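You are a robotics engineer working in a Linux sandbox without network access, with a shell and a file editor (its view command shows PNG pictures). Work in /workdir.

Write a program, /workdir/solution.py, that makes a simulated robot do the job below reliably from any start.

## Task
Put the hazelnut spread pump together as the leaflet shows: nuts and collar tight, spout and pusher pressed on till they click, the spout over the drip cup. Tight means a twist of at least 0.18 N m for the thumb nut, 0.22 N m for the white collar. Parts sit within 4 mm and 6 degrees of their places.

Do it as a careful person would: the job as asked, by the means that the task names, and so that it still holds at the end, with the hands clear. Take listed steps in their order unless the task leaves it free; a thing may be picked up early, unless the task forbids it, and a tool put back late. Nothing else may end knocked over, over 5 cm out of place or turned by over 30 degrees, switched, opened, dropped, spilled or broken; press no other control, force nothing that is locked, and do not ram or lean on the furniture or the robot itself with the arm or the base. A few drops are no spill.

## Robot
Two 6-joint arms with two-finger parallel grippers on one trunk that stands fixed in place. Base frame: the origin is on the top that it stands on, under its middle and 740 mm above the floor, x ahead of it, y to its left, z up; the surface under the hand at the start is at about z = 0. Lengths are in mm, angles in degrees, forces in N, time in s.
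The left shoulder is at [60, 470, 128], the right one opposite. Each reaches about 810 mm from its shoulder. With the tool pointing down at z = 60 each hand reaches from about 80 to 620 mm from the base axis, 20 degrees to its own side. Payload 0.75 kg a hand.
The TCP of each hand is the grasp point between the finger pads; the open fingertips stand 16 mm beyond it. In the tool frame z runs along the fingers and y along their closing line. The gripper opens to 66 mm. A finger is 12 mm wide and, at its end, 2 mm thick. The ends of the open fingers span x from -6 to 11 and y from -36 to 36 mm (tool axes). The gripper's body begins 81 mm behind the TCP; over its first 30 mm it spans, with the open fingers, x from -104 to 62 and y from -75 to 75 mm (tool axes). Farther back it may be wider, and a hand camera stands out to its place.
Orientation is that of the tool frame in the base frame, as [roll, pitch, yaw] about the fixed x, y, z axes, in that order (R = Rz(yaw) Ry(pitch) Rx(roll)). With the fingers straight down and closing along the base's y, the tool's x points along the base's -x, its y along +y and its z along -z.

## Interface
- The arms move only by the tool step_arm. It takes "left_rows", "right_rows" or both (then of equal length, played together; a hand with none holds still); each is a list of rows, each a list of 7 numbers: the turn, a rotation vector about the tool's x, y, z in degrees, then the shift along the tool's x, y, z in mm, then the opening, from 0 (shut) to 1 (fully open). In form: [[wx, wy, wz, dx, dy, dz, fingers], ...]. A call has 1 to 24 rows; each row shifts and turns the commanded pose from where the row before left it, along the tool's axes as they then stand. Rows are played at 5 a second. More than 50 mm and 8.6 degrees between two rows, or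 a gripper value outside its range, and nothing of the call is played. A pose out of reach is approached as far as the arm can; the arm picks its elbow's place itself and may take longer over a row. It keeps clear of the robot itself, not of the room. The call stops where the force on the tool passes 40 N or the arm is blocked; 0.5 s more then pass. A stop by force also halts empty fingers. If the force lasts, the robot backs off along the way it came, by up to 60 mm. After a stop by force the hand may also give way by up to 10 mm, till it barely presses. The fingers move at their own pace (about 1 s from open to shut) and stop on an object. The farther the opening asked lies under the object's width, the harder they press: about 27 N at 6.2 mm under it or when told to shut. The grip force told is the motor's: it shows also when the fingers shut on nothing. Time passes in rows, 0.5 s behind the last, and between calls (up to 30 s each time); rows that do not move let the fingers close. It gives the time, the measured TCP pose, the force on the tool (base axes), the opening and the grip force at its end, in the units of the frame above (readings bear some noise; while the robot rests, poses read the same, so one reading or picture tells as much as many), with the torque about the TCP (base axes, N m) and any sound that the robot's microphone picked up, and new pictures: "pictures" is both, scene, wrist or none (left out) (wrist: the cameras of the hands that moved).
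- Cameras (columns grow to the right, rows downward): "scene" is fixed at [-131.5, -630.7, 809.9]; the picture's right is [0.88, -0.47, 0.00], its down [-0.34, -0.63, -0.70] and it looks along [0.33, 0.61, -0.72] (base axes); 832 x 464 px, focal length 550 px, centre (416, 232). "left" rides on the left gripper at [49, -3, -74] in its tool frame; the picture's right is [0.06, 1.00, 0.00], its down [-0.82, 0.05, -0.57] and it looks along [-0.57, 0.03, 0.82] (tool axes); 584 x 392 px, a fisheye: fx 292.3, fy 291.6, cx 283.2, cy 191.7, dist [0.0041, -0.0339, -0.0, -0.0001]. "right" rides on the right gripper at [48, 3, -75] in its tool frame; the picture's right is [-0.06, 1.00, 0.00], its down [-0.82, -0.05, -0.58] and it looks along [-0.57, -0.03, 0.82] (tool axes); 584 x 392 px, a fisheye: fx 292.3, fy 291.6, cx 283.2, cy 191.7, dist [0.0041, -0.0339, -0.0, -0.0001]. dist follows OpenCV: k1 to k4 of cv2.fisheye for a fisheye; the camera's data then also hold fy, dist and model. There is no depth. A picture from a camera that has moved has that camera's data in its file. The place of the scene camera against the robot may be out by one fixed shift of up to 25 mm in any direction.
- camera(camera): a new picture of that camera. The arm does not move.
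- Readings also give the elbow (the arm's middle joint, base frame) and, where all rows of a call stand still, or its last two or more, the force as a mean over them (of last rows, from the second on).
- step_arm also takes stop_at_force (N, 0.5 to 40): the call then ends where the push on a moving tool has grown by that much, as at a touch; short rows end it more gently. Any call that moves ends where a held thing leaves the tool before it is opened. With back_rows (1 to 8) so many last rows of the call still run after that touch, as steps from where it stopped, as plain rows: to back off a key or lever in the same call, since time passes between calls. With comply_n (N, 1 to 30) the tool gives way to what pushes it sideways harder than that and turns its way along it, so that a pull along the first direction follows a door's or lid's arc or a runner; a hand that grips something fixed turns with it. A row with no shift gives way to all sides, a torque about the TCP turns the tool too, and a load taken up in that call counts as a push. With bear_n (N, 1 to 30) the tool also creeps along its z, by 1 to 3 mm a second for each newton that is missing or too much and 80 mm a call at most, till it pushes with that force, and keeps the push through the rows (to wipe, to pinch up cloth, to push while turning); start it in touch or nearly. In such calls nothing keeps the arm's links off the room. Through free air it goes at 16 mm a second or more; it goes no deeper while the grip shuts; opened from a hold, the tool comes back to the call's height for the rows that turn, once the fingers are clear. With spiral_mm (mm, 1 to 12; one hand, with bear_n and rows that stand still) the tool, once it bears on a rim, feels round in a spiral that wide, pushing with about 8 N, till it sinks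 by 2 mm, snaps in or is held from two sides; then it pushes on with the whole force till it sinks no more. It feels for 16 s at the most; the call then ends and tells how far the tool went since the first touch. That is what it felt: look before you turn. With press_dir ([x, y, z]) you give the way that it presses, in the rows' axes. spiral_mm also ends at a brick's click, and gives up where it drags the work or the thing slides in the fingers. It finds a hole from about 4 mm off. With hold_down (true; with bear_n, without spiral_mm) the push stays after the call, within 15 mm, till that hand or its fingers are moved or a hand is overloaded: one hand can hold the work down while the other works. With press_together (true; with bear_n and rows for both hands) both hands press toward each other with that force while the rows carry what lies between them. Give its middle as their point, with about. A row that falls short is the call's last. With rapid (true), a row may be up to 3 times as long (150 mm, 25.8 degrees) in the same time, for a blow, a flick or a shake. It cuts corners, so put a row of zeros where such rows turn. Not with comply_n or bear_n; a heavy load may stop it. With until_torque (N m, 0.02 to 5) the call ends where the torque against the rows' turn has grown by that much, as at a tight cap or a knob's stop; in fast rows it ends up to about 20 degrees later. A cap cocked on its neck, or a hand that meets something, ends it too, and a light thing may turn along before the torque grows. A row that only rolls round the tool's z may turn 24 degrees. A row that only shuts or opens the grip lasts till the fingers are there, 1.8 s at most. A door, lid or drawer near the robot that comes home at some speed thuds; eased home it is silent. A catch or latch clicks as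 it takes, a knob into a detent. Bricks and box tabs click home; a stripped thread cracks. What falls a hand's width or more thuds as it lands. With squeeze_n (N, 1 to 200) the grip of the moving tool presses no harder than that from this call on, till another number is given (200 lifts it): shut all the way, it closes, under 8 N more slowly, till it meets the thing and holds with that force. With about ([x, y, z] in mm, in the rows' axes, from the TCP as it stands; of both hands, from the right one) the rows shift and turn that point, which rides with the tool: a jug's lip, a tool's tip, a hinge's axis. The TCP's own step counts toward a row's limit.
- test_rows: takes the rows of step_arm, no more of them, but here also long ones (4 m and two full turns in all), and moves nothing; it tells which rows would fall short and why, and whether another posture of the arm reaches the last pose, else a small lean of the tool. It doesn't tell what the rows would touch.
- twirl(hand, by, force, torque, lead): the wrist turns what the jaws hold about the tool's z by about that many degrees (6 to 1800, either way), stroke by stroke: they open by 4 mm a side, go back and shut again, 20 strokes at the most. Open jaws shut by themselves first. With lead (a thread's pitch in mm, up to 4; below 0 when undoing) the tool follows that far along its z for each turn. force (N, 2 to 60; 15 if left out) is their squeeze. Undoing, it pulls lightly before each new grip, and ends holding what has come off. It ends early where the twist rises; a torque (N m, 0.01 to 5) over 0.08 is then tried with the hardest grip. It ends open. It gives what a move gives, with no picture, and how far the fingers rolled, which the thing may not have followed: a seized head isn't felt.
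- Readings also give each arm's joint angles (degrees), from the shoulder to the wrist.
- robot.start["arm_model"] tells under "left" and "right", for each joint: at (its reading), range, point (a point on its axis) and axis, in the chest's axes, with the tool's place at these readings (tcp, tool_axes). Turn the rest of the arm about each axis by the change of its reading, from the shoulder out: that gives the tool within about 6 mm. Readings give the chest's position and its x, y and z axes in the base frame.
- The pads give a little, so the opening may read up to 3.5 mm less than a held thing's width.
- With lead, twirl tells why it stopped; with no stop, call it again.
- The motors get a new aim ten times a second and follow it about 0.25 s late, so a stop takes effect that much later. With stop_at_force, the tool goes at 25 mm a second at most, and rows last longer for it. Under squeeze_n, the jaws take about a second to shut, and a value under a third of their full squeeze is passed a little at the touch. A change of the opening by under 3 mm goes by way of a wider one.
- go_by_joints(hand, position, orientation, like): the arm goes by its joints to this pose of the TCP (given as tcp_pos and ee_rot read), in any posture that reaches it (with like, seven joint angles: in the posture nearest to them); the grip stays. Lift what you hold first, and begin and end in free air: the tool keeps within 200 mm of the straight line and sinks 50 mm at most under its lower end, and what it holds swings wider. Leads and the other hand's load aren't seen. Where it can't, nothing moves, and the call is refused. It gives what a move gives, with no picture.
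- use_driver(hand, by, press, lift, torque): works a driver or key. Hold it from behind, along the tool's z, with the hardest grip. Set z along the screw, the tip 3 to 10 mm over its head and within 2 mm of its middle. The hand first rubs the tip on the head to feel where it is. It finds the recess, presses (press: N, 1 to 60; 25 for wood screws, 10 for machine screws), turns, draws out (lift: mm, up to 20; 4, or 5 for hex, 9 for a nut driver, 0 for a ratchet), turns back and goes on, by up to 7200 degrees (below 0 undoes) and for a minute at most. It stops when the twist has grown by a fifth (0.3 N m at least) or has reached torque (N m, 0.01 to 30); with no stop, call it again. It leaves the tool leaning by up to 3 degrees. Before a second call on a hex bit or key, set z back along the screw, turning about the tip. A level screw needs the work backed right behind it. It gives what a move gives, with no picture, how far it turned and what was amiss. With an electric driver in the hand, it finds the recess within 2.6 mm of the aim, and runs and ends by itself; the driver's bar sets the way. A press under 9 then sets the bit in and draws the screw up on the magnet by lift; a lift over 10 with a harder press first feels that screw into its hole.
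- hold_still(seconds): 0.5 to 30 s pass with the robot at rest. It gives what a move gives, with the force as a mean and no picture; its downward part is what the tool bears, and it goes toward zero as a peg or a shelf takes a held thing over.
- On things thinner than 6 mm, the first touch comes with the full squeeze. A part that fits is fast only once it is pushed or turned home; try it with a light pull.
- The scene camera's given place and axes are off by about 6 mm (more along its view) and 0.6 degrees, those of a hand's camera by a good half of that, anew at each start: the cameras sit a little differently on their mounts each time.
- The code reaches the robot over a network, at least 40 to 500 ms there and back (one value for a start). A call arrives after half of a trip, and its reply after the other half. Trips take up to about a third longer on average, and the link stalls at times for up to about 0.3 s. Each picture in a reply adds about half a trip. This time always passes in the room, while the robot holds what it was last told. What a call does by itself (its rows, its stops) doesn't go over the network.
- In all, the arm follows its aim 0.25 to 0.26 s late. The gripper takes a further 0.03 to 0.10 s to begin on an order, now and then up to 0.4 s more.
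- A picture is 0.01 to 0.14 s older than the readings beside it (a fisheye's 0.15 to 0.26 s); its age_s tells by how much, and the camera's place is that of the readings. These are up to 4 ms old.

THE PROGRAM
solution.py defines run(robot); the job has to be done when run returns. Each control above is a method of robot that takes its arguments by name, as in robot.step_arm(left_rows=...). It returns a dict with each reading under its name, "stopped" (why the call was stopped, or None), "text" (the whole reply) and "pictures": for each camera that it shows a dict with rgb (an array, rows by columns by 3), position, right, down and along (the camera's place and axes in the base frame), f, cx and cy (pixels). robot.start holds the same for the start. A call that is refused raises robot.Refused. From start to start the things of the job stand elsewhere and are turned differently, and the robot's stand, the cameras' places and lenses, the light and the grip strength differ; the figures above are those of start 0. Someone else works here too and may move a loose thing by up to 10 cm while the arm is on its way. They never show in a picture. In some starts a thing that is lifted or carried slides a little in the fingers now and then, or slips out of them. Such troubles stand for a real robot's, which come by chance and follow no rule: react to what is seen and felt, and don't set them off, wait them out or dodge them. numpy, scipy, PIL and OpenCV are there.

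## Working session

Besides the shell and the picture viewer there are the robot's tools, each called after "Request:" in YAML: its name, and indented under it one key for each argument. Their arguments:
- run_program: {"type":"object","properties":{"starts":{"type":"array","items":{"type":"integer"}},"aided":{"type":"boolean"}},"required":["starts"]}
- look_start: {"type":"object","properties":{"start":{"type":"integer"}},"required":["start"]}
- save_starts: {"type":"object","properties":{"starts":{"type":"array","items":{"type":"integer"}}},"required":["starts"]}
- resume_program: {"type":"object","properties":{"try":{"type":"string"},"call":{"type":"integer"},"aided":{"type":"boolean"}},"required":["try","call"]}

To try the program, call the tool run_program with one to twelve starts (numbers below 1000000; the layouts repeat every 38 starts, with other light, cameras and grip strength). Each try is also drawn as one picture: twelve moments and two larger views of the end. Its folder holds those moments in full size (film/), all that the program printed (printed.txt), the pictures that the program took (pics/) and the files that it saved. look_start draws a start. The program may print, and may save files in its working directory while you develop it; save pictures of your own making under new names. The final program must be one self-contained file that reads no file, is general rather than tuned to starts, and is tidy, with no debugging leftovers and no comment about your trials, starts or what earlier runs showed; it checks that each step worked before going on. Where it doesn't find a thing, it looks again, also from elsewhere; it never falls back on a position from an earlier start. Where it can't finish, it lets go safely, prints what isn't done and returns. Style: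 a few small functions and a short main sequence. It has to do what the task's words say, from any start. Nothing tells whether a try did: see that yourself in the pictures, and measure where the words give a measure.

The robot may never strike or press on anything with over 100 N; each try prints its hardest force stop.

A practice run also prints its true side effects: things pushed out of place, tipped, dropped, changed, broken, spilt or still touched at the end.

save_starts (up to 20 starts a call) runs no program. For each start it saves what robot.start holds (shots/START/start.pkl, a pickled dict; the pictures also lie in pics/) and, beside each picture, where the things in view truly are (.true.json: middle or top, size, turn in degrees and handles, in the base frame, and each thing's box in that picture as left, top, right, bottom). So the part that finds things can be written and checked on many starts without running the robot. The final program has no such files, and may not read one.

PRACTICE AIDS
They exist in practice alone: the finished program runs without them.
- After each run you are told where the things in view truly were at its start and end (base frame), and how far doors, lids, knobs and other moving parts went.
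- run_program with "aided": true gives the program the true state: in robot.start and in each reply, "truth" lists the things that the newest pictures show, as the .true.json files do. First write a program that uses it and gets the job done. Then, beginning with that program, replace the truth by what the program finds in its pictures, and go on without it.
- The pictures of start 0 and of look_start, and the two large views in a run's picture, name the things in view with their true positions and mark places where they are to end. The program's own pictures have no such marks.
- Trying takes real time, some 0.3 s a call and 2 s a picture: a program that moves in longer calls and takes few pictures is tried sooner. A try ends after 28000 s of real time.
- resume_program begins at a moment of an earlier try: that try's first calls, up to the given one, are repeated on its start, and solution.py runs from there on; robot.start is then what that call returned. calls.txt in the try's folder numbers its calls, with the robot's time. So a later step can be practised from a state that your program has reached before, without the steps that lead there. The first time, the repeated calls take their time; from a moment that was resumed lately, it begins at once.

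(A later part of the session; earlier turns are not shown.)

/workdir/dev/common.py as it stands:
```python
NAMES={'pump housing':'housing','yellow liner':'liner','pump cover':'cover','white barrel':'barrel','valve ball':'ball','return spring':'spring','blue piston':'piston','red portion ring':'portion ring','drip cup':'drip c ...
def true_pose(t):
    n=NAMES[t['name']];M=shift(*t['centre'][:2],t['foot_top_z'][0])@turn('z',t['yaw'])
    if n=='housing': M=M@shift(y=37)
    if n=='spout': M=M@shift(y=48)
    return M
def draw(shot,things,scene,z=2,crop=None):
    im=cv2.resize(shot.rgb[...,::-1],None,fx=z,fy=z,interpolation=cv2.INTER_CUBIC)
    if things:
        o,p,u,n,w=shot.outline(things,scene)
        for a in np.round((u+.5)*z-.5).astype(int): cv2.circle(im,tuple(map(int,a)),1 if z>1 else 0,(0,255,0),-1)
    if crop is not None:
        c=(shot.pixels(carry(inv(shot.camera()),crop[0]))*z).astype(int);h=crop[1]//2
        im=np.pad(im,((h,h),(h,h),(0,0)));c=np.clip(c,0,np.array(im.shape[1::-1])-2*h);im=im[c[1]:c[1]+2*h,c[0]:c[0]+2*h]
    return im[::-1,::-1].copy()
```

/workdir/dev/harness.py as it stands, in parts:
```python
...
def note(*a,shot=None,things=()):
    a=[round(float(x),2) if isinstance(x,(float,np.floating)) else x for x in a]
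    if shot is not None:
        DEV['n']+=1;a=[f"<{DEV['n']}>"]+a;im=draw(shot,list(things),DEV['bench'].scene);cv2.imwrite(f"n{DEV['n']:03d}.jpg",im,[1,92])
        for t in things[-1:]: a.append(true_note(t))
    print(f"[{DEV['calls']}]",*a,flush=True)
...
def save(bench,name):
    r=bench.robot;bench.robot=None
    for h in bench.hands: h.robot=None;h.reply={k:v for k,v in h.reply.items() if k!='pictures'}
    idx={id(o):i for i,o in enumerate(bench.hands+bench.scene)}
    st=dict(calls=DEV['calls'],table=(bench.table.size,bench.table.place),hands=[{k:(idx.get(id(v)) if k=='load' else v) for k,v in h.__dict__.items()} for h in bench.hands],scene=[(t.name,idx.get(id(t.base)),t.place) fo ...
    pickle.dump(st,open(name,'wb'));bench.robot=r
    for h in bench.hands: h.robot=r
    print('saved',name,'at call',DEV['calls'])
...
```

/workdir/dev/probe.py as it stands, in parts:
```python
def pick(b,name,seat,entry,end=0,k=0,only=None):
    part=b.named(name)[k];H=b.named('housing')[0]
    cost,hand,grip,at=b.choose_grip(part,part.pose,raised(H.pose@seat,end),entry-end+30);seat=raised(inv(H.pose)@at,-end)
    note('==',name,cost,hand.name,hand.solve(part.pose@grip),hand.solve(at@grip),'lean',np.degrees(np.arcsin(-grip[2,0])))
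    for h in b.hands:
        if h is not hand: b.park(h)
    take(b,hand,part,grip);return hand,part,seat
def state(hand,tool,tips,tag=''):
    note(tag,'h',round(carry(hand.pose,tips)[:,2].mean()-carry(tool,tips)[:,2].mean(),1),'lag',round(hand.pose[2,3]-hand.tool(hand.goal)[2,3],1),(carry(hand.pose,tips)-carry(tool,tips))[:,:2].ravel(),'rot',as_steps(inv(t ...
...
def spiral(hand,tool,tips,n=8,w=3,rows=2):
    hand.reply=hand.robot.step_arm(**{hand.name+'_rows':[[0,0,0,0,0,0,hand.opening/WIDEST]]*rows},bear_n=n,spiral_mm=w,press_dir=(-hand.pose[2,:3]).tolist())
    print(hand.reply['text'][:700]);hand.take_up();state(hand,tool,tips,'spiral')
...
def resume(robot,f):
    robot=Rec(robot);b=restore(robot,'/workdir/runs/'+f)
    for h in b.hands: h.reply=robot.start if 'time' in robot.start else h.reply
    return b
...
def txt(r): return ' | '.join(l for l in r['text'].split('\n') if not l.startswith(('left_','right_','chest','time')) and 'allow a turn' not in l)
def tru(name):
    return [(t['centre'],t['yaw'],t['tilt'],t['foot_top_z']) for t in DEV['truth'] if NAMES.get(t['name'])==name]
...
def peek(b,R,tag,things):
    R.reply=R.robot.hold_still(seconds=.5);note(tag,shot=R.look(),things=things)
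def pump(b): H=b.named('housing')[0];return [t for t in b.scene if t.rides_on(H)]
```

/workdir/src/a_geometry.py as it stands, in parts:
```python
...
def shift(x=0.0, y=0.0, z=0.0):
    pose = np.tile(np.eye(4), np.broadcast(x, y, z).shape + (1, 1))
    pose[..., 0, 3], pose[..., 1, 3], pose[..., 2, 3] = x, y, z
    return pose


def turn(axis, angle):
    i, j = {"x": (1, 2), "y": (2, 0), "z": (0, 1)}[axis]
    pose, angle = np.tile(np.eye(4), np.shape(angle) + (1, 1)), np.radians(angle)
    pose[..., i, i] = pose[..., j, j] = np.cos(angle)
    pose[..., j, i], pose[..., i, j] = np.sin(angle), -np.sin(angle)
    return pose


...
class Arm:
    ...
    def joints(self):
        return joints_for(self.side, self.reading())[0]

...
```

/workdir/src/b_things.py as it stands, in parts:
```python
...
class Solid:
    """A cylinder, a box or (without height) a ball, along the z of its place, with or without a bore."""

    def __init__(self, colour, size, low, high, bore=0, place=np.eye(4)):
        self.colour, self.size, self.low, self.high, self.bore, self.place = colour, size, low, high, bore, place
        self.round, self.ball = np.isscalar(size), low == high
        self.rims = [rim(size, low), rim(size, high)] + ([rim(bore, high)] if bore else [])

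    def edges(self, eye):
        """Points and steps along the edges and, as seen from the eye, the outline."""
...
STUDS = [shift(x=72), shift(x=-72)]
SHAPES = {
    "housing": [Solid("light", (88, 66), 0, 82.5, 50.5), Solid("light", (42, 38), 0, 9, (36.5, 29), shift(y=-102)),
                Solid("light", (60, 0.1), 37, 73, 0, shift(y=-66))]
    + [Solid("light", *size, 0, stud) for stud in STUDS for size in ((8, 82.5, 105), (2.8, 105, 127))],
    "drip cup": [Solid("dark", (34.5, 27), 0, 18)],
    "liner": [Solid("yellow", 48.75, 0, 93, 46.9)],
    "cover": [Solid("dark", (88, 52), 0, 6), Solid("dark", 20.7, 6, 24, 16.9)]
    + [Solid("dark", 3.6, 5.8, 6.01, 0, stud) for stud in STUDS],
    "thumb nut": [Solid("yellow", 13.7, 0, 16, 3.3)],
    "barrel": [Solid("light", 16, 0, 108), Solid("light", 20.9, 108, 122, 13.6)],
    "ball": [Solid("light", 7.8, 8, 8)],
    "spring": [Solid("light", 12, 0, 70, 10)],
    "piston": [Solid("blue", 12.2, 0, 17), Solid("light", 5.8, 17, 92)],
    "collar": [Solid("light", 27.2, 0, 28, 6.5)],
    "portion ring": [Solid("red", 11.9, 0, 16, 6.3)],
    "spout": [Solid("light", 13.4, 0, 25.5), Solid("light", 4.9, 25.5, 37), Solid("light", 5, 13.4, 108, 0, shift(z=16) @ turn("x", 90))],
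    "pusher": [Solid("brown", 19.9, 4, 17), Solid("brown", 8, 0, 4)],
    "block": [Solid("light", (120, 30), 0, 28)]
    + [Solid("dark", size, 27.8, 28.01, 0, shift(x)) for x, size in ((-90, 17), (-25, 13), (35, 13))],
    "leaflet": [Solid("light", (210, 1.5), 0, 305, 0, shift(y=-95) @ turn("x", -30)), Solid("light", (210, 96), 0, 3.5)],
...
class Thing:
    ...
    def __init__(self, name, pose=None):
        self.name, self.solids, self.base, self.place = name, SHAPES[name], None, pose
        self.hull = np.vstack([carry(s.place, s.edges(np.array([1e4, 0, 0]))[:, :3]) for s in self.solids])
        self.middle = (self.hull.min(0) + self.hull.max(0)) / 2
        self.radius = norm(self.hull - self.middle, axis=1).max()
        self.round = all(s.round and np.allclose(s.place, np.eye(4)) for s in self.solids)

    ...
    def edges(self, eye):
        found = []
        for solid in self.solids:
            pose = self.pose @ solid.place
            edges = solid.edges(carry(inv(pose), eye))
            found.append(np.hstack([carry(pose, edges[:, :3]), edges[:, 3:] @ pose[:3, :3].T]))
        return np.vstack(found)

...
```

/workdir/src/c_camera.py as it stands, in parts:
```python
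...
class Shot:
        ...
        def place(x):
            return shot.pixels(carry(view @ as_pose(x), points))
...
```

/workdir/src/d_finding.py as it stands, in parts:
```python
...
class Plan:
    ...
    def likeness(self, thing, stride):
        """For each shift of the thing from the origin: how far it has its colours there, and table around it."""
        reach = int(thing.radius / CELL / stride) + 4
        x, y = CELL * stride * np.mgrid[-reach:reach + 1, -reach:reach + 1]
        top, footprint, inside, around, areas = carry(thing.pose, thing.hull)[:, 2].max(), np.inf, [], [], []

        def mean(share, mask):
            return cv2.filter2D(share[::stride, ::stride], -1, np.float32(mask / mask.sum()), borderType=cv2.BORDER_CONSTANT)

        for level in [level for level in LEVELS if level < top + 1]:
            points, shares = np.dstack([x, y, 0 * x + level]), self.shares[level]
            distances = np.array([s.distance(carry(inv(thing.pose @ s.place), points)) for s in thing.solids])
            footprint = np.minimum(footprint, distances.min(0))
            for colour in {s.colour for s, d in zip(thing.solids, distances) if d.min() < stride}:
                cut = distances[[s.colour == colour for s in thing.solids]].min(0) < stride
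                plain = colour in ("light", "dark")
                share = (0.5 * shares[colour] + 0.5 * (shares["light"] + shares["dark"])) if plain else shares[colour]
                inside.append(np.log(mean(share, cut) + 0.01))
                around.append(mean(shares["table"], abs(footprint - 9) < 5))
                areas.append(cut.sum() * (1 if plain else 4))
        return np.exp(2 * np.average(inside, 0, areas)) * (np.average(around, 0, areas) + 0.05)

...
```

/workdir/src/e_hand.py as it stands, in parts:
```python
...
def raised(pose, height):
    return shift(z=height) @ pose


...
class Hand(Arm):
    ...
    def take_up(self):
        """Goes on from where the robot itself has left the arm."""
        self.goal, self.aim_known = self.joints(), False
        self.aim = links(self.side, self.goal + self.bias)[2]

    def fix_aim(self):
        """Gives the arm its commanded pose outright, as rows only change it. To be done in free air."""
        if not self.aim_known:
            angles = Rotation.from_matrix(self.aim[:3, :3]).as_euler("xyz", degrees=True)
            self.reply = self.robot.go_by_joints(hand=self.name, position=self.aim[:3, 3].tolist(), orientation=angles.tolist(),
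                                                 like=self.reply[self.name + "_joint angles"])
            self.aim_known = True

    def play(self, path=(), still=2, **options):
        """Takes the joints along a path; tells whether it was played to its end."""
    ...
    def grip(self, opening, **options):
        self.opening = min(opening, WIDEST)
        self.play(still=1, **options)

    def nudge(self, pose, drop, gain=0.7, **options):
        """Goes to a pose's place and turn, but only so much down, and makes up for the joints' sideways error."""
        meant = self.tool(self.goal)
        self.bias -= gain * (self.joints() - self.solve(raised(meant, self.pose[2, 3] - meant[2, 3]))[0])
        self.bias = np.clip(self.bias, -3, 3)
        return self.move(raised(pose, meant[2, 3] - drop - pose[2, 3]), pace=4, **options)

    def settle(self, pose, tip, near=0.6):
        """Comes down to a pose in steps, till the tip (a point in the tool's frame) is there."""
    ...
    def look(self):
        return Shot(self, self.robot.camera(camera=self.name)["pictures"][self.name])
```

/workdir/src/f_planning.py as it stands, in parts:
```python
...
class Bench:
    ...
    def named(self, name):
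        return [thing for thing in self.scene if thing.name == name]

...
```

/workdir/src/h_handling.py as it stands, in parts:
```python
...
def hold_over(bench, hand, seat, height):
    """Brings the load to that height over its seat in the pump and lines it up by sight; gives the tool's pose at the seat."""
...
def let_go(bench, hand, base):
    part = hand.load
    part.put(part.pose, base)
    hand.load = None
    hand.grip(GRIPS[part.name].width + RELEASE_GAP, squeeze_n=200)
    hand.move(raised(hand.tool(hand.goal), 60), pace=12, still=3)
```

View /tmp/a.png

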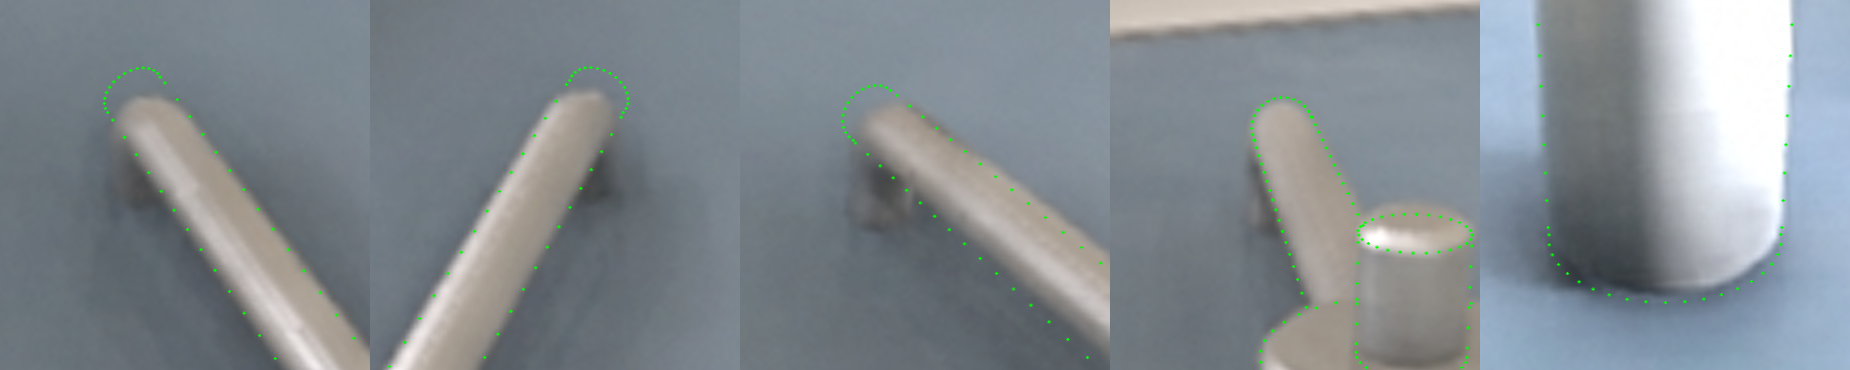

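```bash
cd /workdir; python3 - <<'EOF'
p='src/b_things.py';s=open(p).read()
a=s.index('SHAPES = {');b=s.index('    "block"')
s=s[:a]+'''SHAPES = {
    "housing": [Solid("light", (88, 66), 0, 82.5, 50.5), Solid("light", (42, 38), 0, 9, (36.5, 29), shift(y=-102)),
                Solid("light", (60, 0.1), 37, 73, 0, shift(y=-66)), Solid(None, 51, 0, 13)]
    + [Solid("light", *size, 0, stud) for stud in STUDS for size in ((8, 82.5, 105), (2.8, 105, 127))],
    "drip cup": [Solid("dark", (34, 26.2), 0, 17.8)],
    "liner": [Solid("yellow", 48.75, 0, 93, 46.9)],
    "cover": [Solid("dark", (88, 52), 0, 5.8), Solid("dark", 20.6, 11.3, 23, 16.8), Solid(None, 19.5, 5.8, 11.3, 16.8)]
    + [Solid("dark", 3.65, 5.6, 5.81, 0, stud) for stud in STUDS],
    "thumb nut": [Solid("yellow", 13.6, 5.3, 16, 3.2), Solid("yellow", 10.4, 0, 5.3)],
    "barrel": [Solid("light", 16, 2, 108), Solid("light", 20.7, 108, 122, 13.8), Solid(None, 14, 0, 2)],
    "ball": [Solid("light", 7.8, 8, 8)],
    "spring": [Solid("light", 11.8, 3, 69.7, 10.2), Solid(None, 11.8, 0, 3, 10.2)],
    "piston": [Solid("blue", 12.3, 0, 17.1), Solid("light", 5.9, 17.1, 91.5)],
    "collar": [Solid("light", 27.1, 0, 28, 6.45)],
    "portion ring": [Solid("red", 11.9, 0, 15.9, 6.35)],
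    "spout": [Solid("light", 13.4, 0, 25.4), Solid("light", 5, 25.4, 37), Solid(None, 4.8, 0, 20, 0, shift(y=-102)),
              Solid("light", 4.85, 13.4, 102, 0, shift(z=18.2) @ turn("x", 90.4))],
    "pusher": [Solid("brown", 20, 7.2, 17.2), Solid("brown", 10, 0, 7.2)],
'''+s[b:]
s=s.replace('''"""A cylinder, a box or (without height) a ball, along the z of its place, with or without a bore."""''','''"""A cylinder, a box or (without height) a ball, along the z of its place. Without a colour it shows no edges."""''')
s=s.replace('''        for solid in self.solids:
            pose = self.pose @ solid.place''','''        for solid in self.coloured:
            pose = self.pose @ solid.place''')
s=s.replace('''        self.hull = np.vstack''','''        self.coloured = [s for s in self.solids if s.colour]
        self.hull = np.vstack''')
open(p,'w').write(s)
p='src/d_finding.py';s=open(p).read()
s=s.replace("points)) for s in thing.solids])","points)) for s in thing.coloured])").replace("zip(thing.solids, distances)","zip(thing.coloured, distances)").replace("for s in thing.solids]].min(0)","for s in thing.coloured]].min(0)")
open(p,'w').write(s)
EOF
cat >> dev/probe.py <<'EOF'
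def rows(hand,R,**kw):
    r=hand.robot.step_arm(**{hand.name+'_rows':[list(x)+[hand.opening/WIDEST] for x in R]},**kw);hand.reply=r;return r
def tz(hand): return float(np.array(hand.reply[hand.name+'_ft_torque'])@hand.pose[:3,2])
def roll(hand,by,step=12,still=2,**kw):
    n=int(np.ceil(abs(by)/step));q=hand.joints()[5]
    r=rows(hand,[[0,0,by/n,0,0,0]]*n+[[0]*6]*still,**kw)
    note('roll',by,'went',-hand.side*(hand.joints()[5]-q),'Tz',tz(hand),'pos',hand.pose[:3,3],'F',r[hand.name+'_ft_force'],hand.gap(),r['stopped'],'t',r['time']);return r
EOF
cat > solution.py <<'EOF'
exec(open('/workdir/dev/harness.py').read())
exec(open('/workdir/dev/probe.py').read())
def run(robot):
    b=resume(robot,'020_start0/spiral.pkl');hand,R=b.hands;part=hand.load;H=b.named('housing')[0];R.take_up()
    let_go(b,hand,H);part.place=shift(0,0,107)
    R.fix_aim()
    global LEANS
    LEANS=np.array([0])
    k=int(np.argmin([norm((H.pose@shift(x))[:3,3]-hand.shoulder) for x in (72,-72)]))
    _park=b.park;b.park=lambda h:None
    hand,part,seat=pick(b,'thumb nut',shift((72,-72)[k],0,113),14)
    tool=hold_over(b,hand,seat,24);tips=part.place[None,:3,3]
    hand.settle(raised(tool,17),tips[0],near=.4);state(hand,tool,tips)
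    for i in range(8):
        hand.nudge(tool,2,gain=0);state(hand,tool,tips)
        if hand.reply['left_ft_force'][2]>7: break
    peek(b,R,'side',pump(b)+[part]);save(b,'nut_on.pkl')
    hand.grip(36);roll(hand,-100)
    for i in range(16):
        hand.grip(0);r=roll(hand,240,until_torque=.2);hand.grip(36)
        s=R.look();note(tru('thumb nut'))
        if r['stopped']: break
        roll(hand,-240,step=22)
    peek(b,R,'side',pump(b));save(b,'nut_tw.pkl')
EOF
```

```text
(no output)
```

Request:
resume_program:
  try: "020_start0"
  call: 144
  aided: true

```text
start 0: the program ran to its end; ended at 369 s after 96 calls; force stops 0; side effects: none; picture: runs/023_start0/film.png
truly, at the start (base frame, mm): pump housing middle [352.0, 30.0, 64.0], turned -84.0 degrees; yellow liner middle [389.0, 216.0, 47.0], turned 101.0 degrees; pump cover middle [110.0, 141.0, 12.0], turned 17.0 degrees; white barrel middle [154.0, 4.0, 61.0], turned -124.0 degrees; valve ball middle [326.0, -314.0, 35.0], turned -96.0 degrees; return spring middle [254.0, -417.0, 35.0], turned 163.0 degrees; blue piston middle [153.0, -173.0, 46.0], turned 83.0 degrees; red portion ring middle [-21.0, -202.0, 8.0], turned -115.0 degrees; drip cup middle [341.0, 355.0, 9.0], turned 121.0 degrees; thumb nut middle [211.0, 311.0, 8.0], turned -92.0 degrees; thumb nut middle [125.0, 263.0, 8.0], turned -43.0 degrees; white collar middle [159.0, -344.0, 14.0], turned 118.0 degrees; steel spout middle [531.0, -95.0, 18.0], turned 166.0 degrees; brown pusher middle [165.0, -243.0, 11.0], turned -156.0 degrees; draining block middle [336.0, -221.0, 14.0], turned -96.0 degrees; pump leaflet middle [589.0, 315.0, 133.0], turned -90.0 degrees
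truly, at the end (base frame, mm): pump housing middle [354.0, 32.0, 64.0], turned -86.0 degrees; yellow liner middle [391.0, 33.0, 60.0], turned 56.0 degrees; pump cover middle [391.0, 34.0, 119.0], turned 94.0 degrees; white barrel middle [154.0, 4.0, 61.0], turned -124.0 degrees; return spring middle [254.0, -417.0, 35.0], turned 163.0 degrees; blue piston middle [153.0, -173.0, 46.0], turned 83.0 degrees; red portion ring middle [-21.0, -202.0, 8.0], turned -115.0 degrees; drip cup middle [290.0, 27.0, 16.0], turned 95.0 degrees; thumb nut middle [386.0, 106.0, 121.0], turned -107.0 degrees; thumb nut middle [125.0, 263.0, 8.0], turned -43.0 degrees; white collar middle [159.0, -344.0, 14.0], turned 118.0 degrees; steel spout middle [531.0, -95.0, 18.0], turned 166.0 degrees; brown pusher middle [165.0, -243.0, 11.0], turned -156.0 degrees; draining block middle [336.0, -221.0, 14.0], turned -96.0 degrees; pump leaflet middle [589.0, 315.0, 133.0], turned -90.0 degrees
140.6] F [-10.7, 11.5, 0.5] 26.0 None t 296.2
[203] [([383.0, 106.0, 125.0], -69.0, 0, [117.0, 133.0]), ([125.0, 263.0, 8.0], -43.0, 0, [0.0, 16.0])]
[204] roll -240 went -239.49 Tz -0.01 pos [388.  100.1 140.9] F [-7.9, 9.0, -3.2] 35.7 None t 300.5
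[206] roll 240 went 239.09 Tz -0.06 pos [387.2 101.9 139.9] F [-6.7, 8.5, -0.3] 27.0 None t 306.4
[208] [([383.0, 106.0, 124.0], 55.0, 0, [116.0, 132.0]), ([125.0, 263.0, 8.0], -43.0, 0, [0.0, 16.0])]
[209] roll -240 went -239.39 Tz 0.05 pos [388.6  98.8 140.9] F [3.1, -2.8, 2.5] 35.9 None t 310.7
[211] roll 240 went 239.71 Tz -0.04 pos [389.  102.2 140. ] F [1.3, -1.0, 6.1] 25.9 None t 317.4
[213] [([384.0, 106.0, 124.0], -177.0, 0, [116.0, 132.0]), ([125.0, 263.0, 8.0], -43.0, 0, [0.0, 16.0])]
[214] roll -240 went -239.84 Tz 0.02 pos [388.1  99.7 140.1] F [-5.8, 5.7, -3.5] 36.0 None t 321.7
[216] roll 240 went 239.7 Tz -0.06 pos [388.8 102.3 139.9] F [6.3, -3.0, 8.8] 26.3 None t 327.7
[218] [([384.0, 106.0, 123.0], -64.0, 0, [115.0, 131.0]), ([125.0, 263.0, 8.0], -43.0, 0, [0.0, 16.0])]
[219] roll -240 went -239.52 Tz 0.04 pos [387.8  99.4 140.7] F [-4.0, 4.4, -1.5] 36.1 None t 331.9
[221] roll 240 went 239.27 Tz -0.08 pos [389.8 102.  139.9] F [-7.6, 9.6, 0.2] 26.1 None t 338.7
[223] [([385.0, 106.0, 122.0], 73.0, 0, [114.0, 130.0]), ([125.0, 263.0, 8.0], -43.0, 0, [0.0, 16.0])]
[224] roll -240 went -239.75 Tz 0.02 pos [388.3  99.6 140.3] F [3.7, -3.7, 1.9] 35.8 None t 343.0
[226] roll 240 went 239.62 Tz -0.05 pos [389.3 102.3 139.7] F [-1.6, 3.0, 0.7] 25.8 None t 348.9
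[228] [([385.0, 106.0, 122.0], -174.0, 0, [114.0, 130.0]), ([125.0, 263.0, 8.0], -43.0, 0, [0.0, 16.0])]
[229] roll -240 went -239.33 Tz 0.04 pos [387.6  99.9 140.3] F [-5.6, 6.1, -2.9] 36.1 None t 353.4
[231] roll 240 went 239.72 Tz -0.05 pos [393.2 102.1 139.6] F [-0.2, 4.5, 0.7] 25.8 None t 359.9
[233] [([386.0, 106.0, 121.0], -46.0, 0, [113.0, 129.0]), ([125.0, 263.0, 8.0], -43.0, 0, [0.0, 16.0])]
[234] roll -240 went -239.56 Tz 0.02 pos [388.   99.5 139.9] F [-2.7, 4.0, -2.1] 35.7 None t 364.1
[236] roll 240 went 62.37 Tz 0.2 pos [386.5 102.  139.4] F [2.3, -2.6, 1.7] 26.0 stopped in row 6 (left hand): the torque grew by the amount asked; the commanded pose is now the measured one t 367.1
[238] [([386.0, 106.0, 121.0], -107.0, 0, [113.0, 129.0]), ([125.0, 263.0, 8.0], -43.0, 0, [0.0, 16.0])]
[240] <9> side | rel: mine [   1.6 -102.8   15.9] tilt 0.3 true [   0.5 -101.2   16. ] tilt 0 yaw -179.0 z [7.0, 25.0]
saved nut_tw.pkl at call 240
```

```bash
cd /workdir; cut -c1-230 runs/023_start0/printed.txt | head -48 | tail -44
```

```text
[156] settled 3 [0.6 0.  0.4]
[159] settled 3 [0.2 0.3 0.8]
[160] <3> look 0 0.52 [ 0.3 -0.1 -0. ] | mine-true [ 4.  -3.2 -0. ] tilt 0.0/0
[162] gap 26.9 [ 0.6  0.  -0.1]
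[164] load spread [1.4 1.1 4.  0.3 0.1 0.6]
[164] <4> load 0.52 [-0.3 -1.6  0.  -0.4 -0.1  0.9] | mine-true [ 4.3 -3.4 -1.1] tilt 0.5/1
[164] go_above left 1 36.12
[167] load spread [1.4 1.1 4.  0.3 0.1 0.6]
[167] pump spread [0.1 0.1 0.1 0.1 0.1 0.3]
[167] <5> over None [0.5 0.6] load [ 0.7  0.6 -0.  -0.2  0.2  0.4] pump [ 0.1  0.4  0.2  0.3 -1.2 -0.5] | rel: mine [-80.   -3.  179.1] tilt 1.6 true [-79.7  -1.5 179. ] tilt 2 yaw -3.0 z [170.0, 188.0]
[169] load spread [1.3 1.1 4.  0.3 0.1 0.6]
[169] pump spread [0.1 0.1 0.1 0.1 0.1 0.3]
[169] <6> over 25 [0.5 0.6] load [ 0.5  0.3  0.  -0.1  0.2  0.2] pump [ 0.   0.   0.1 -0.   0.1  0. ] | rel: mine [-76.2  -2.  177.3] tilt 1.3 true [-75.5   0.1 177. ] tilt 2 yaw -2.0 z [168.0, 185.0]
[172] settled 3 [-0.4  0.9 -1.1]
[173] load spread [1.3 1.  4.  0.3 0.1 0.6]
[173] pump spread [0.1 0.1 0.1 0.1 0.1 0.3]
[173] <7> over 0 [0.6 0.6] load [ 0.1 -0.3  0.   0.1  0.  -0. ] pump [-0.1  0.1 -0.1  0.  -0.  -0.1] | rel: mine [-73.   -0.4 144. ] tilt 0.4 true [-72.3   1.8 144. ] tilt 1 yaw -3.0 z [135.0, 152.0]
[182] settled 9 [ 0.7 -0.   0.1]
[182]  h 17.1 lag 7.0 [ 0.7 -0. ] rot [-0.1 -0.1 -0.2] F [0.4, -1.1, 1.7] q [-0.01, -0.07, -1.23, -0.1, 1.2, 0.19] 26.9
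[183]  h 14.5 lag 6.4 [ 0.7 -0.4] rot [-0.1 -0.2 -0.2] F [3.7, -3.1, 4.2] q [0.02, -0.1, -1.07, -0.11, 0.97, 0.23] 26.9
[184]  h 13.4 lag 7.3 [ 0.4 -0.3] rot [-0.1 -0.1 -0.2] F [0.4, -0.9, 4.8] q [0.04, -0.09, -1.26, -0.1, 1.24, 0.26] 26.9
[185]  h 13.3 lag 9.2 [ 0.4 -0.4] rot [ 0.  -0.1 -0.1] F [-0.5, 1.5, 7.1] q [0.0, -0.13, -1.55, -0.01, 1.57, 0.13] 26.9
[187] <8> side | rel: mine [-71.6   0.2 134.3] tilt 0.4 true [-71.3   1.7 134. ] tilt 1 yaw -2.0 z [126.0, 142.0]
saved nut_on.pkl at call 187
[189] roll -100 went -99.7 Tz 0.03 pos [386.9  99.6 142.4] F [-3.2, 3.5, -0.9] 36.0 None t 269.6
[191] roll 240 went 239.47 Tz -0.07 pos [386.1 101.9 141.5] F [-3.3, 3.3, 5.7] 25.6 None t 275.6
[193] [([382.0, 106.0, 126.0], 38.0, 0, [118.0, 134.0]), ([125.0, 263.0, 8.0], -43.0, 0, [0.0, 16.0])]
[194] roll -240 went -239.6 Tz 0.02 pos [387.   99.8 141.3] F [-2.0, 2.8, 0.4] 35.8 None t 279.9
[196] roll 240 went 239.19 Tz -0.05 pos [385.7 101.7 141. ] F [-6.0, 8.2, 2.7] 26.9 None t 285.8
[198] [([382.0, 106.0, 126.0], 156.0, 0, [118.0, 134.0]), ([125.0, 263.0, 8.0], -43.0, 0, [0.0, 16.0])]
[199] roll -240 went -239.58 Tz 0.04 pos [387.7  99.6 141.3] F [-4.8, 4.6, -2.3] 36.0 None t 290.1
[201] roll 240 went 239.56 Tz -0.05 pos [388.1 101.9 140.6] F [-10.7, 11.5, 0.5] 26.0 None t 296.2
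[203] [([383.0, 106.0, 125.0], -69.0, 0, [117.0, 133.0]), ([125.0, 263.0, 8.0], -43.0, 0, [0.0, 16.0])]
[204] roll -240 went -239.49 Tz -0.01 pos [388.  100.1 140.9] F [-7.9, 9.0, -3.2] 35.7 None t 300.5
[206] roll 240 went 239.09 Tz -0.06 pos [387.2 101.9 139.9] F [-6.7, 8.5, -0.3] 27.0 None t 306.4
[208] [([383.0, 106.0, 124.0], 55.0, 0, [116.0, 132.0]), ([125.0, 263.0, 8.0], -43.0, 0, [0.0, 16.0])]
[209] roll -240 went -239.39 Tz 0.05 pos [388.6  98.8 140.9] F [3.1, -2.8, 2.5] 35.9 None t 310.7
[211] roll 240 went 239.71 Tz -0.04 pos [389.  102.2 140. ] F [1.3, -1.0, 6.1] 25.9 None t 317.4
[213] [([384.0, 106.0, 124.0], -177.0, 0, [116.0, 132.0]), ([125.0, 263.0, 8.0], -43.0, 0, [0.0, 16.0])]
[214] roll -240 went -239.84 Tz 0.02 pos [388.1  99.7 140.1] F [-5.8, 5.7, -3.5] 36.0 None t 321.7
[216] roll 240 went 239.7 Tz -0.06 pos [388.8 102.3 139.9] F [6.3, -3.0, 8.8] 26.3 None t 327.7
[218] [([384.0, 106.0, 123.0], -64.0, 0, [115.0, 131.0]), ([125.0, 263.0, 8.0], -43.0, 0, [0.0, 16.0])]
[219] roll -240 went -239.52 Tz 0.04 pos [387.8  99.4 140.7] F [-4.0, 4.4, -1.5] 36.1 None t 331.9
[221] roll 240 went 239.27 Tz -0.08 pos [389.8 102.  139.9] F [-7.6, 9.6, 0.2] 26.1 None t 338.7
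```

```bash
cd /workdir; cat > solution.py <<'EOF'
exec(open('/workdir/dev/harness.py').read())
exec(open('/workdir/dev/probe.py').read())
def run(robot):
    b=resume(robot,'023_start0/nut_tw.pkl');hand,R=b.hands
    hand.opening=36;roll(hand,-30);hand.grip(0);hand.play();q0=hand.joints()[5];cmd=0;out=[]
    for d in [-1]*8+[-3]*6+[-10]*2+[10]*2+[3]*40:
        r=rows(hand,[[0,0,d,0,0,0]]+[[0]*6]*2);cmd+=d;went=-(hand.joints()[5]-q0)
        out.append(f"{cmd}:{went:.1f}/{tz(hand):.2f}")
        if len(out)%12==0: R.look();print(' '.join(out[-12:]),tru('thumb nut')[0],tru('housing')[0][:2],hand.gap())
    print(txt(r));print(r['text'][:500])
EOF
```

```text
(no output)
```

Request:
resume_program:
  try: "023_start0"
  call: 240
  aided: true

```text
start 0: the program ran to its end; ended at 442 s after 65 calls; force stops 0; side effects: sp nut0 is still touched; picture: runs/024_start0/film.png
truly, at the start (base frame, mm): pump housing middle [352.0, 30.0, 64.0], turned -84.0 degrees; yellow liner middle [389.0, 216.0, 47.0], turned 101.0 degrees; pump cover middle [110.0, 141.0, 12.0], turned 17.0 degrees; white barrel middle [154.0, 4.0, 61.0], turned -124.0 degrees; valve ball middle [326.0, -314.0, 35.0], turned -96.0 degrees; return spring middle [254.0, -417.0, 35.0], turned 163.0 degrees; blue piston middle [153.0, -173.0, 46.0], turned 83.0 degrees; red portion ring middle [-21.0, -202.0, 8.0], turned -115.0 degrees; drip cup middle [341.0, 355.0, 9.0], turned 121.0 degrees; thumb nut middle [211.0, 311.0, 8.0], turned -92.0 degrees; thumb nut middle [125.0, 263.0, 8.0], turned -43.0 degrees; white collar middle [159.0, -344.0, 14.0], turned 118.0 degrees; steel spout middle [531.0, -95.0, 18.0], turned 166.0 degrees; brown pusher middle [165.0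, -243.0, 11.0], turned -156.0 degrees; draining block middle [336.0, -221.0, 14.0], turned -96.0 degrees; pump leaflet middle [589.0, 315.0, 133.0], turned -90.0 degrees
truly, at the end (base frame, mm): pump housing middle [354.0, 31.0, 64.0], turned -86.0 degrees; yellow liner middle [391.0, 33.0, 60.0], turned 56.0 degrees; pump cover middle [391.0, 34.0, 119.0], turned 94.0 degrees; white barrel middle [154.0, 4.0, 61.0], turned -124.0 degrees; valve ball middle [326.0, -314.0, 35.0], turned -96.0 degrees; return spring middle [254.0, -417.0, 35.0], turned 163.0 degrees; blue piston middle [153.0, -173.0, 46.0], turned 83.0 degrees; red portion ring middle [-21.0, -202.0, 8.0], turned -115.0 degrees; drip cup middle [290.0, 27.0, 16.0], turned 95.0 degrees; thumb nut middle [385.0, 106.0, 121.0], turned 9.0 degrees; thumb nut middle [125.0, 263.0, 8.0], turned -43.0 degrees; white collar middle [159.0, -344.0, 14.0], turned 118.0 degrees; steel spout middle [531.0, -95.0, 18.0], turned 166.0 degrees; brown pusher middle [165.0, -243.0, 11.0], turned -156.0 degrees; draining block middle [336.0, -221.0, 14.0], turned -96.0 degrees; pump leaflet middle [589.0, 315.0, 133.0], turned -90.0 degrees
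[241] roll -30 went -29.9 Tz 0.01 pos [387.8  99.5 139.4] F [-0.5, 0.7, -1.6] 35.8 None t 374.1
-1:-0.6/0.06 -2:-1.7/-0.01 -3:-3.0/0.02 -4:-3.7/0.07 -5:-4.7/0.02 -6:-5.4/0.01 -7:-6.7/0.04 -8:-7.5/0.09 -11:-10.7/0.03 -14:-13.6/0.08 -17:-16.6/0.04 -20:-19.7/0.05 ([385.0, 106.0, 121.0], 88.0, 0, [113.0, 129.0]) ([354.0, 31.0, 64.0], -86.0) 26.2
-23:-23.0/0.07 -26:-25.8/0.06 -36:-36.1/0.05 -46:-45.8/0.04 -36:-36.4/-0.04 -26:-26.5/-0.04 -23:-23.6/-0.06 -20:-20.5/-0.08 -17:-17.6/-0.11 -14:-14.5/-0.09 -11:-11.5/-0.04 -8:-8.2/-0.05 ([385.0, 106.0, 121.0], 76.0, 0, [113.0, 129.0]) ([354.0, 31.0, 64.0], -86.0) 26.2
-5:-5.4/-0.02 -2:-2.5/-0.03 1:0.7/-0.02 4:3.3/-0.06 7:6.5/-0.06 10:9.2/-0.07 13:12.5/-0.06 16:15.6/-0.06 19:18.4/-0.07 22:21.5/-0.06 25:24.4/-0.09 28:27.3/-0.11 ([385.0, 106.0, 121.0], 41.0, 0, [113.0, 129.0]) ([354.0, 31.0, 64.0], -86.0) 26.2
31:30.3/-0.10 34:33.3/-0.12 37:36.1/-0.09 40:39.0/-0.18 43:42.2/-0.19 46:44.9/-0.23 49:48.1/-0.27 52:50.7/-0.31 55:53.9/-0.31 58:56.5/-0.32 61:59.3/-0.38 64:62.6/-0.33 ([385.0, 106.0, 121.0], 11.0, 0, [113.0, 129.0]) ([354.0, 31.0, 64.0], -86.0) 26.3
left hand out of reach, approached as far as the arm can: row 1 (row 1: joint 6 at its end (1 is at the shoulder); short by 1.0 mm and 3.0 degrees)
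time: 441.8
left_tcp_pos: [390.1, 109.6, 140.3]
left_ee_rot: [-178.0, 2.6, -42.8]
left_ft_force: [7.4, -3.2, 6.7]
left_ft_torque: [0.12, 0.31, 0.19]
left_finger_gap: 26.4
left_gripper_force: 26.7
left_joint angles: [48.2, 29.4, 0.0, 64.5, -1.7, 88.9, -174.5]
left_elbow: [194.9, 321.0, 359.2]
left hand out of reach, approached as far as the arm can: row 1 (row 1: joint 6 at its end (1 is at the shoulder); short by 1.0 mm and 3.0 degrees)
right_tcp_pos: [279.2, -123.5, 152.2]
right_ee_rot: [-176.3
```

```bash
cd /workdir; cat > solution.py <<'EOF'
exec(open('/workdir/dev/harness.py').read())
exec(open('/workdir/dev/probe.py').read())
def run(robot):
    b=resume(robot,'023_start0/nut_tw.pkl');hand,R=b.hands
    def steps(ds):
        hand.grip(0);hand.play();q0=hand.joints()[5];cmd=0;out=[]
        for d in ds:
            r=rows(hand,[[0,0,d,0,0,0]]+[[0]*6]*2);cmd+=d;went=-(hand.joints()[5]-q0)
            out.append(f"{cmd}:{went:.1f}/{tz(hand):.2f}")
        R.look();print(' '.join(out),tru('thumb nut')[0],tru('housing')[0][:2],hand.gap())
    hand.opening=36;roll(hand,-170)
    steps([10]*4+[4]*9);hand.grip(36);roll(hand,-70);R.look();print(tru('thumb nut')[0])
    steps([1]*6+[-1]*8+[-3]*4+[3]*4);hand.grip(36);roll(hand,-20)
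    steps([4]*12);steps([4]*12);steps([4]*12)
EOF
```

```text
(no output)
```

Request:
resume_program:
  try: "023_start0"
  call: 240
  aided: true

```text
start 0: the program ran to its end; ended at 476 s after 92 calls; force stops 0; side effects: sp nut0 is still touched; picture: runs/025_start0/film.png
truly, at the start (base frame, mm): pump housing middle [352.0, 30.0, 64.0], turned -84.0 degrees; yellow liner middle [389.0, 216.0, 47.0], turned 101.0 degrees; pump cover middle [110.0, 141.0, 12.0], turned 17.0 degrees; white barrel middle [154.0, 4.0, 61.0], turned -124.0 degrees; valve ball middle [326.0, -314.0, 35.0], turned -96.0 degrees; return spring middle [254.0, -417.0, 35.0], turned 163.0 degrees; blue piston middle [153.0, -173.0, 46.0], turned 83.0 degrees; red portion ring middle [-21.0, -202.0, 8.0], turned -115.0 degrees; drip cup middle [341.0, 355.0, 9.0], turned 121.0 degrees; thumb nut middle [211.0, 311.0, 8.0], turned -92.0 degrees; thumb nut middle [125.0, 263.0, 8.0], turned -43.0 degrees; white collar middle [159.0, -344.0, 14.0], turned 118.0 degrees; steel spout middle [531.0, -95.0, 18.0], turned 166.0 degrees; brown pusher middle [165.0, -243.0, 11.0], turned -156.0 degrees; draining block middle [336.0, -221.0, 14.0], turned -96.0 degrees; pump leaflet middle [589.0, 315.0, 133.0], turned -90.0 degrees
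truly, at the end (base frame, mm): pump housing middle [357.0, 31.0, 64.0], turned -88.0 degrees; yellow liner middle [395.0, 32.0, 60.0], turned 54.0 degrees; pump cover middle [395.0, 32.0, 119.0], turned 92.0 degrees; white barrel middle [154.0, 4.0, 61.0], turned -124.0 degrees; valve ball middle [326.0, -314.0, 35.0], turned -96.0 degrees; return spring middle [254.0, -417.0, 35.0], turned 163.0 degrees; blue piston middle [153.0, -173.0, 46.0], turned 83.0 degrees; red portion ring middle [-21.0, -202.0, 8.0], turned -115.0 degrees; drip cup middle [293.0, 29.0, 16.0], turned 92.0 degrees; thumb nut middle [392.0, 104.0, 121.0], turned 7.0 degrees; thumb nut middle [125.0, 263.0, 8.0], turned -43.0 degrees; white collar middle [159.0, -344.0, 14.0], turned 118.0 degrees; steel spout middle [531.0, -95.0, 18.0], turned 166.0 degrees; brown pusher middle [165.0, -243.0, 11.0], turned -156.0 degrees; draining block middle [336.0, -221.0, 14.0], turned -96.0 degrees; pump leaflet middle [589.0, 315.0, 133.0], turned -90.0 degrees
[241] roll -170 went -169.75 Tz 0.05 pos [387.9  99.1 139.4] F [2.2, -1.9, 0.5] 35.7 None t 376.5
10:9.5/-0.04 20:19.5/-0.08 30:29.5/-0.09 40:39.1/-0.10 44:43.1/-0.16 48:46.9/-0.21 52:50.5/-0.27 56:54.3/-0.37 60:58.7/-0.28 64:62.8/-0.26 68:66.7/-0.22 72:71.0/-0.19 76:75.1/-0.15 ([385.0, 106.0, 121.0], 13.0, 0, [113.0, 129.0]) ([354.0, 31.0, 64.0], -86.0) 26.8
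[259] roll -70 went -69.64 Tz 0.03 pos [387.1  98.7 139.4] F [2.8, -3.7, 2.8] 35.9 None t 397.7
([385.0, 106.0, 121.0], 13.0, 0, [113.0, 129.0])
1:0.2/-0.10 2:1.2/-0.04 3:2.4/-0.02 4:3.8/0.06 5:4.4/-0.01 6:5.6/-0.03 5:5.6/0.16 4:5.0/0.35 3:4.0/0.37 2:3.1/0.33 1:2.2/0.32 0:1.2/0.30 -1:0.0/0.25 -2:-0.9/0.22 -5:-4.3/0.19 -8:-7.5/0.20 -11:-10.3/0.21 -14:-13.9/0.16 -11:-11.9/-0.11 -8:-9.2/-0.19 -5:-5.9/-0.19 -2:-3.2/-0.21 ([385.0, 106.0, 121.0], 24.0, 0, [113.0, 129.0]) ([354.0, 31.0, 64.0], -86.0) 25.7
[287] roll -20 went -19.63 Tz -0.0 pos [387.2 100.8 138.6] F [0.7, -1.2, 0.1] 35.7 None t 427.9
4:2.9/-0.21 8:7.3/-0.17 12:11.6/-0.10 16:15.9/-0.06 20:19.5/-0.11 24:23.0/-0.27 28:26.8/-0.29 32:30.6/-0.32 36:34.5/-0.35 40:38.2/-0.45 44:42.6/-0.44 48:46.3/-0.47 ([385.0, 106.0, 121.0], 11.0, 0, [113.0, 129.0]) ([354.0, 31.0, 64.0], -86.0) 26.8
4:3.7/-0.42 8:8.3/-0.20 12:12.4/-0.29 16:15.8/-0.32 20:19.7/-0.41 24:23.5/-0.38 28:29.0/-0.04 32:32.7/-0.12 36:36.6/-0.16 40:40.6/-0.12 44:44.5/-0.26 48:49.7/0.06 ([391.0, 105.0, 121.0], 7.0, 0, [113.0, 129.0]) ([357.0, 31.0, 64.0], -88.0) 18.3
4:3.8/0.06 8:7.5/0.01 12:11.5/0.02 16:16.2/0.07 20:19.7/0.06 24:23.7/-0.01 28:27.4/-0.00 32:31.2/0.01 36:35.3/-0.02 40:39.2/-0.02 44:43.4/-0.00 48:47.6/-0.05 ([392.0, 104.0, 121.0], 7.0, 0, [113.0, 129.0]) ([357.0, 31.0, 64.0], -88.0) 0.0
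```

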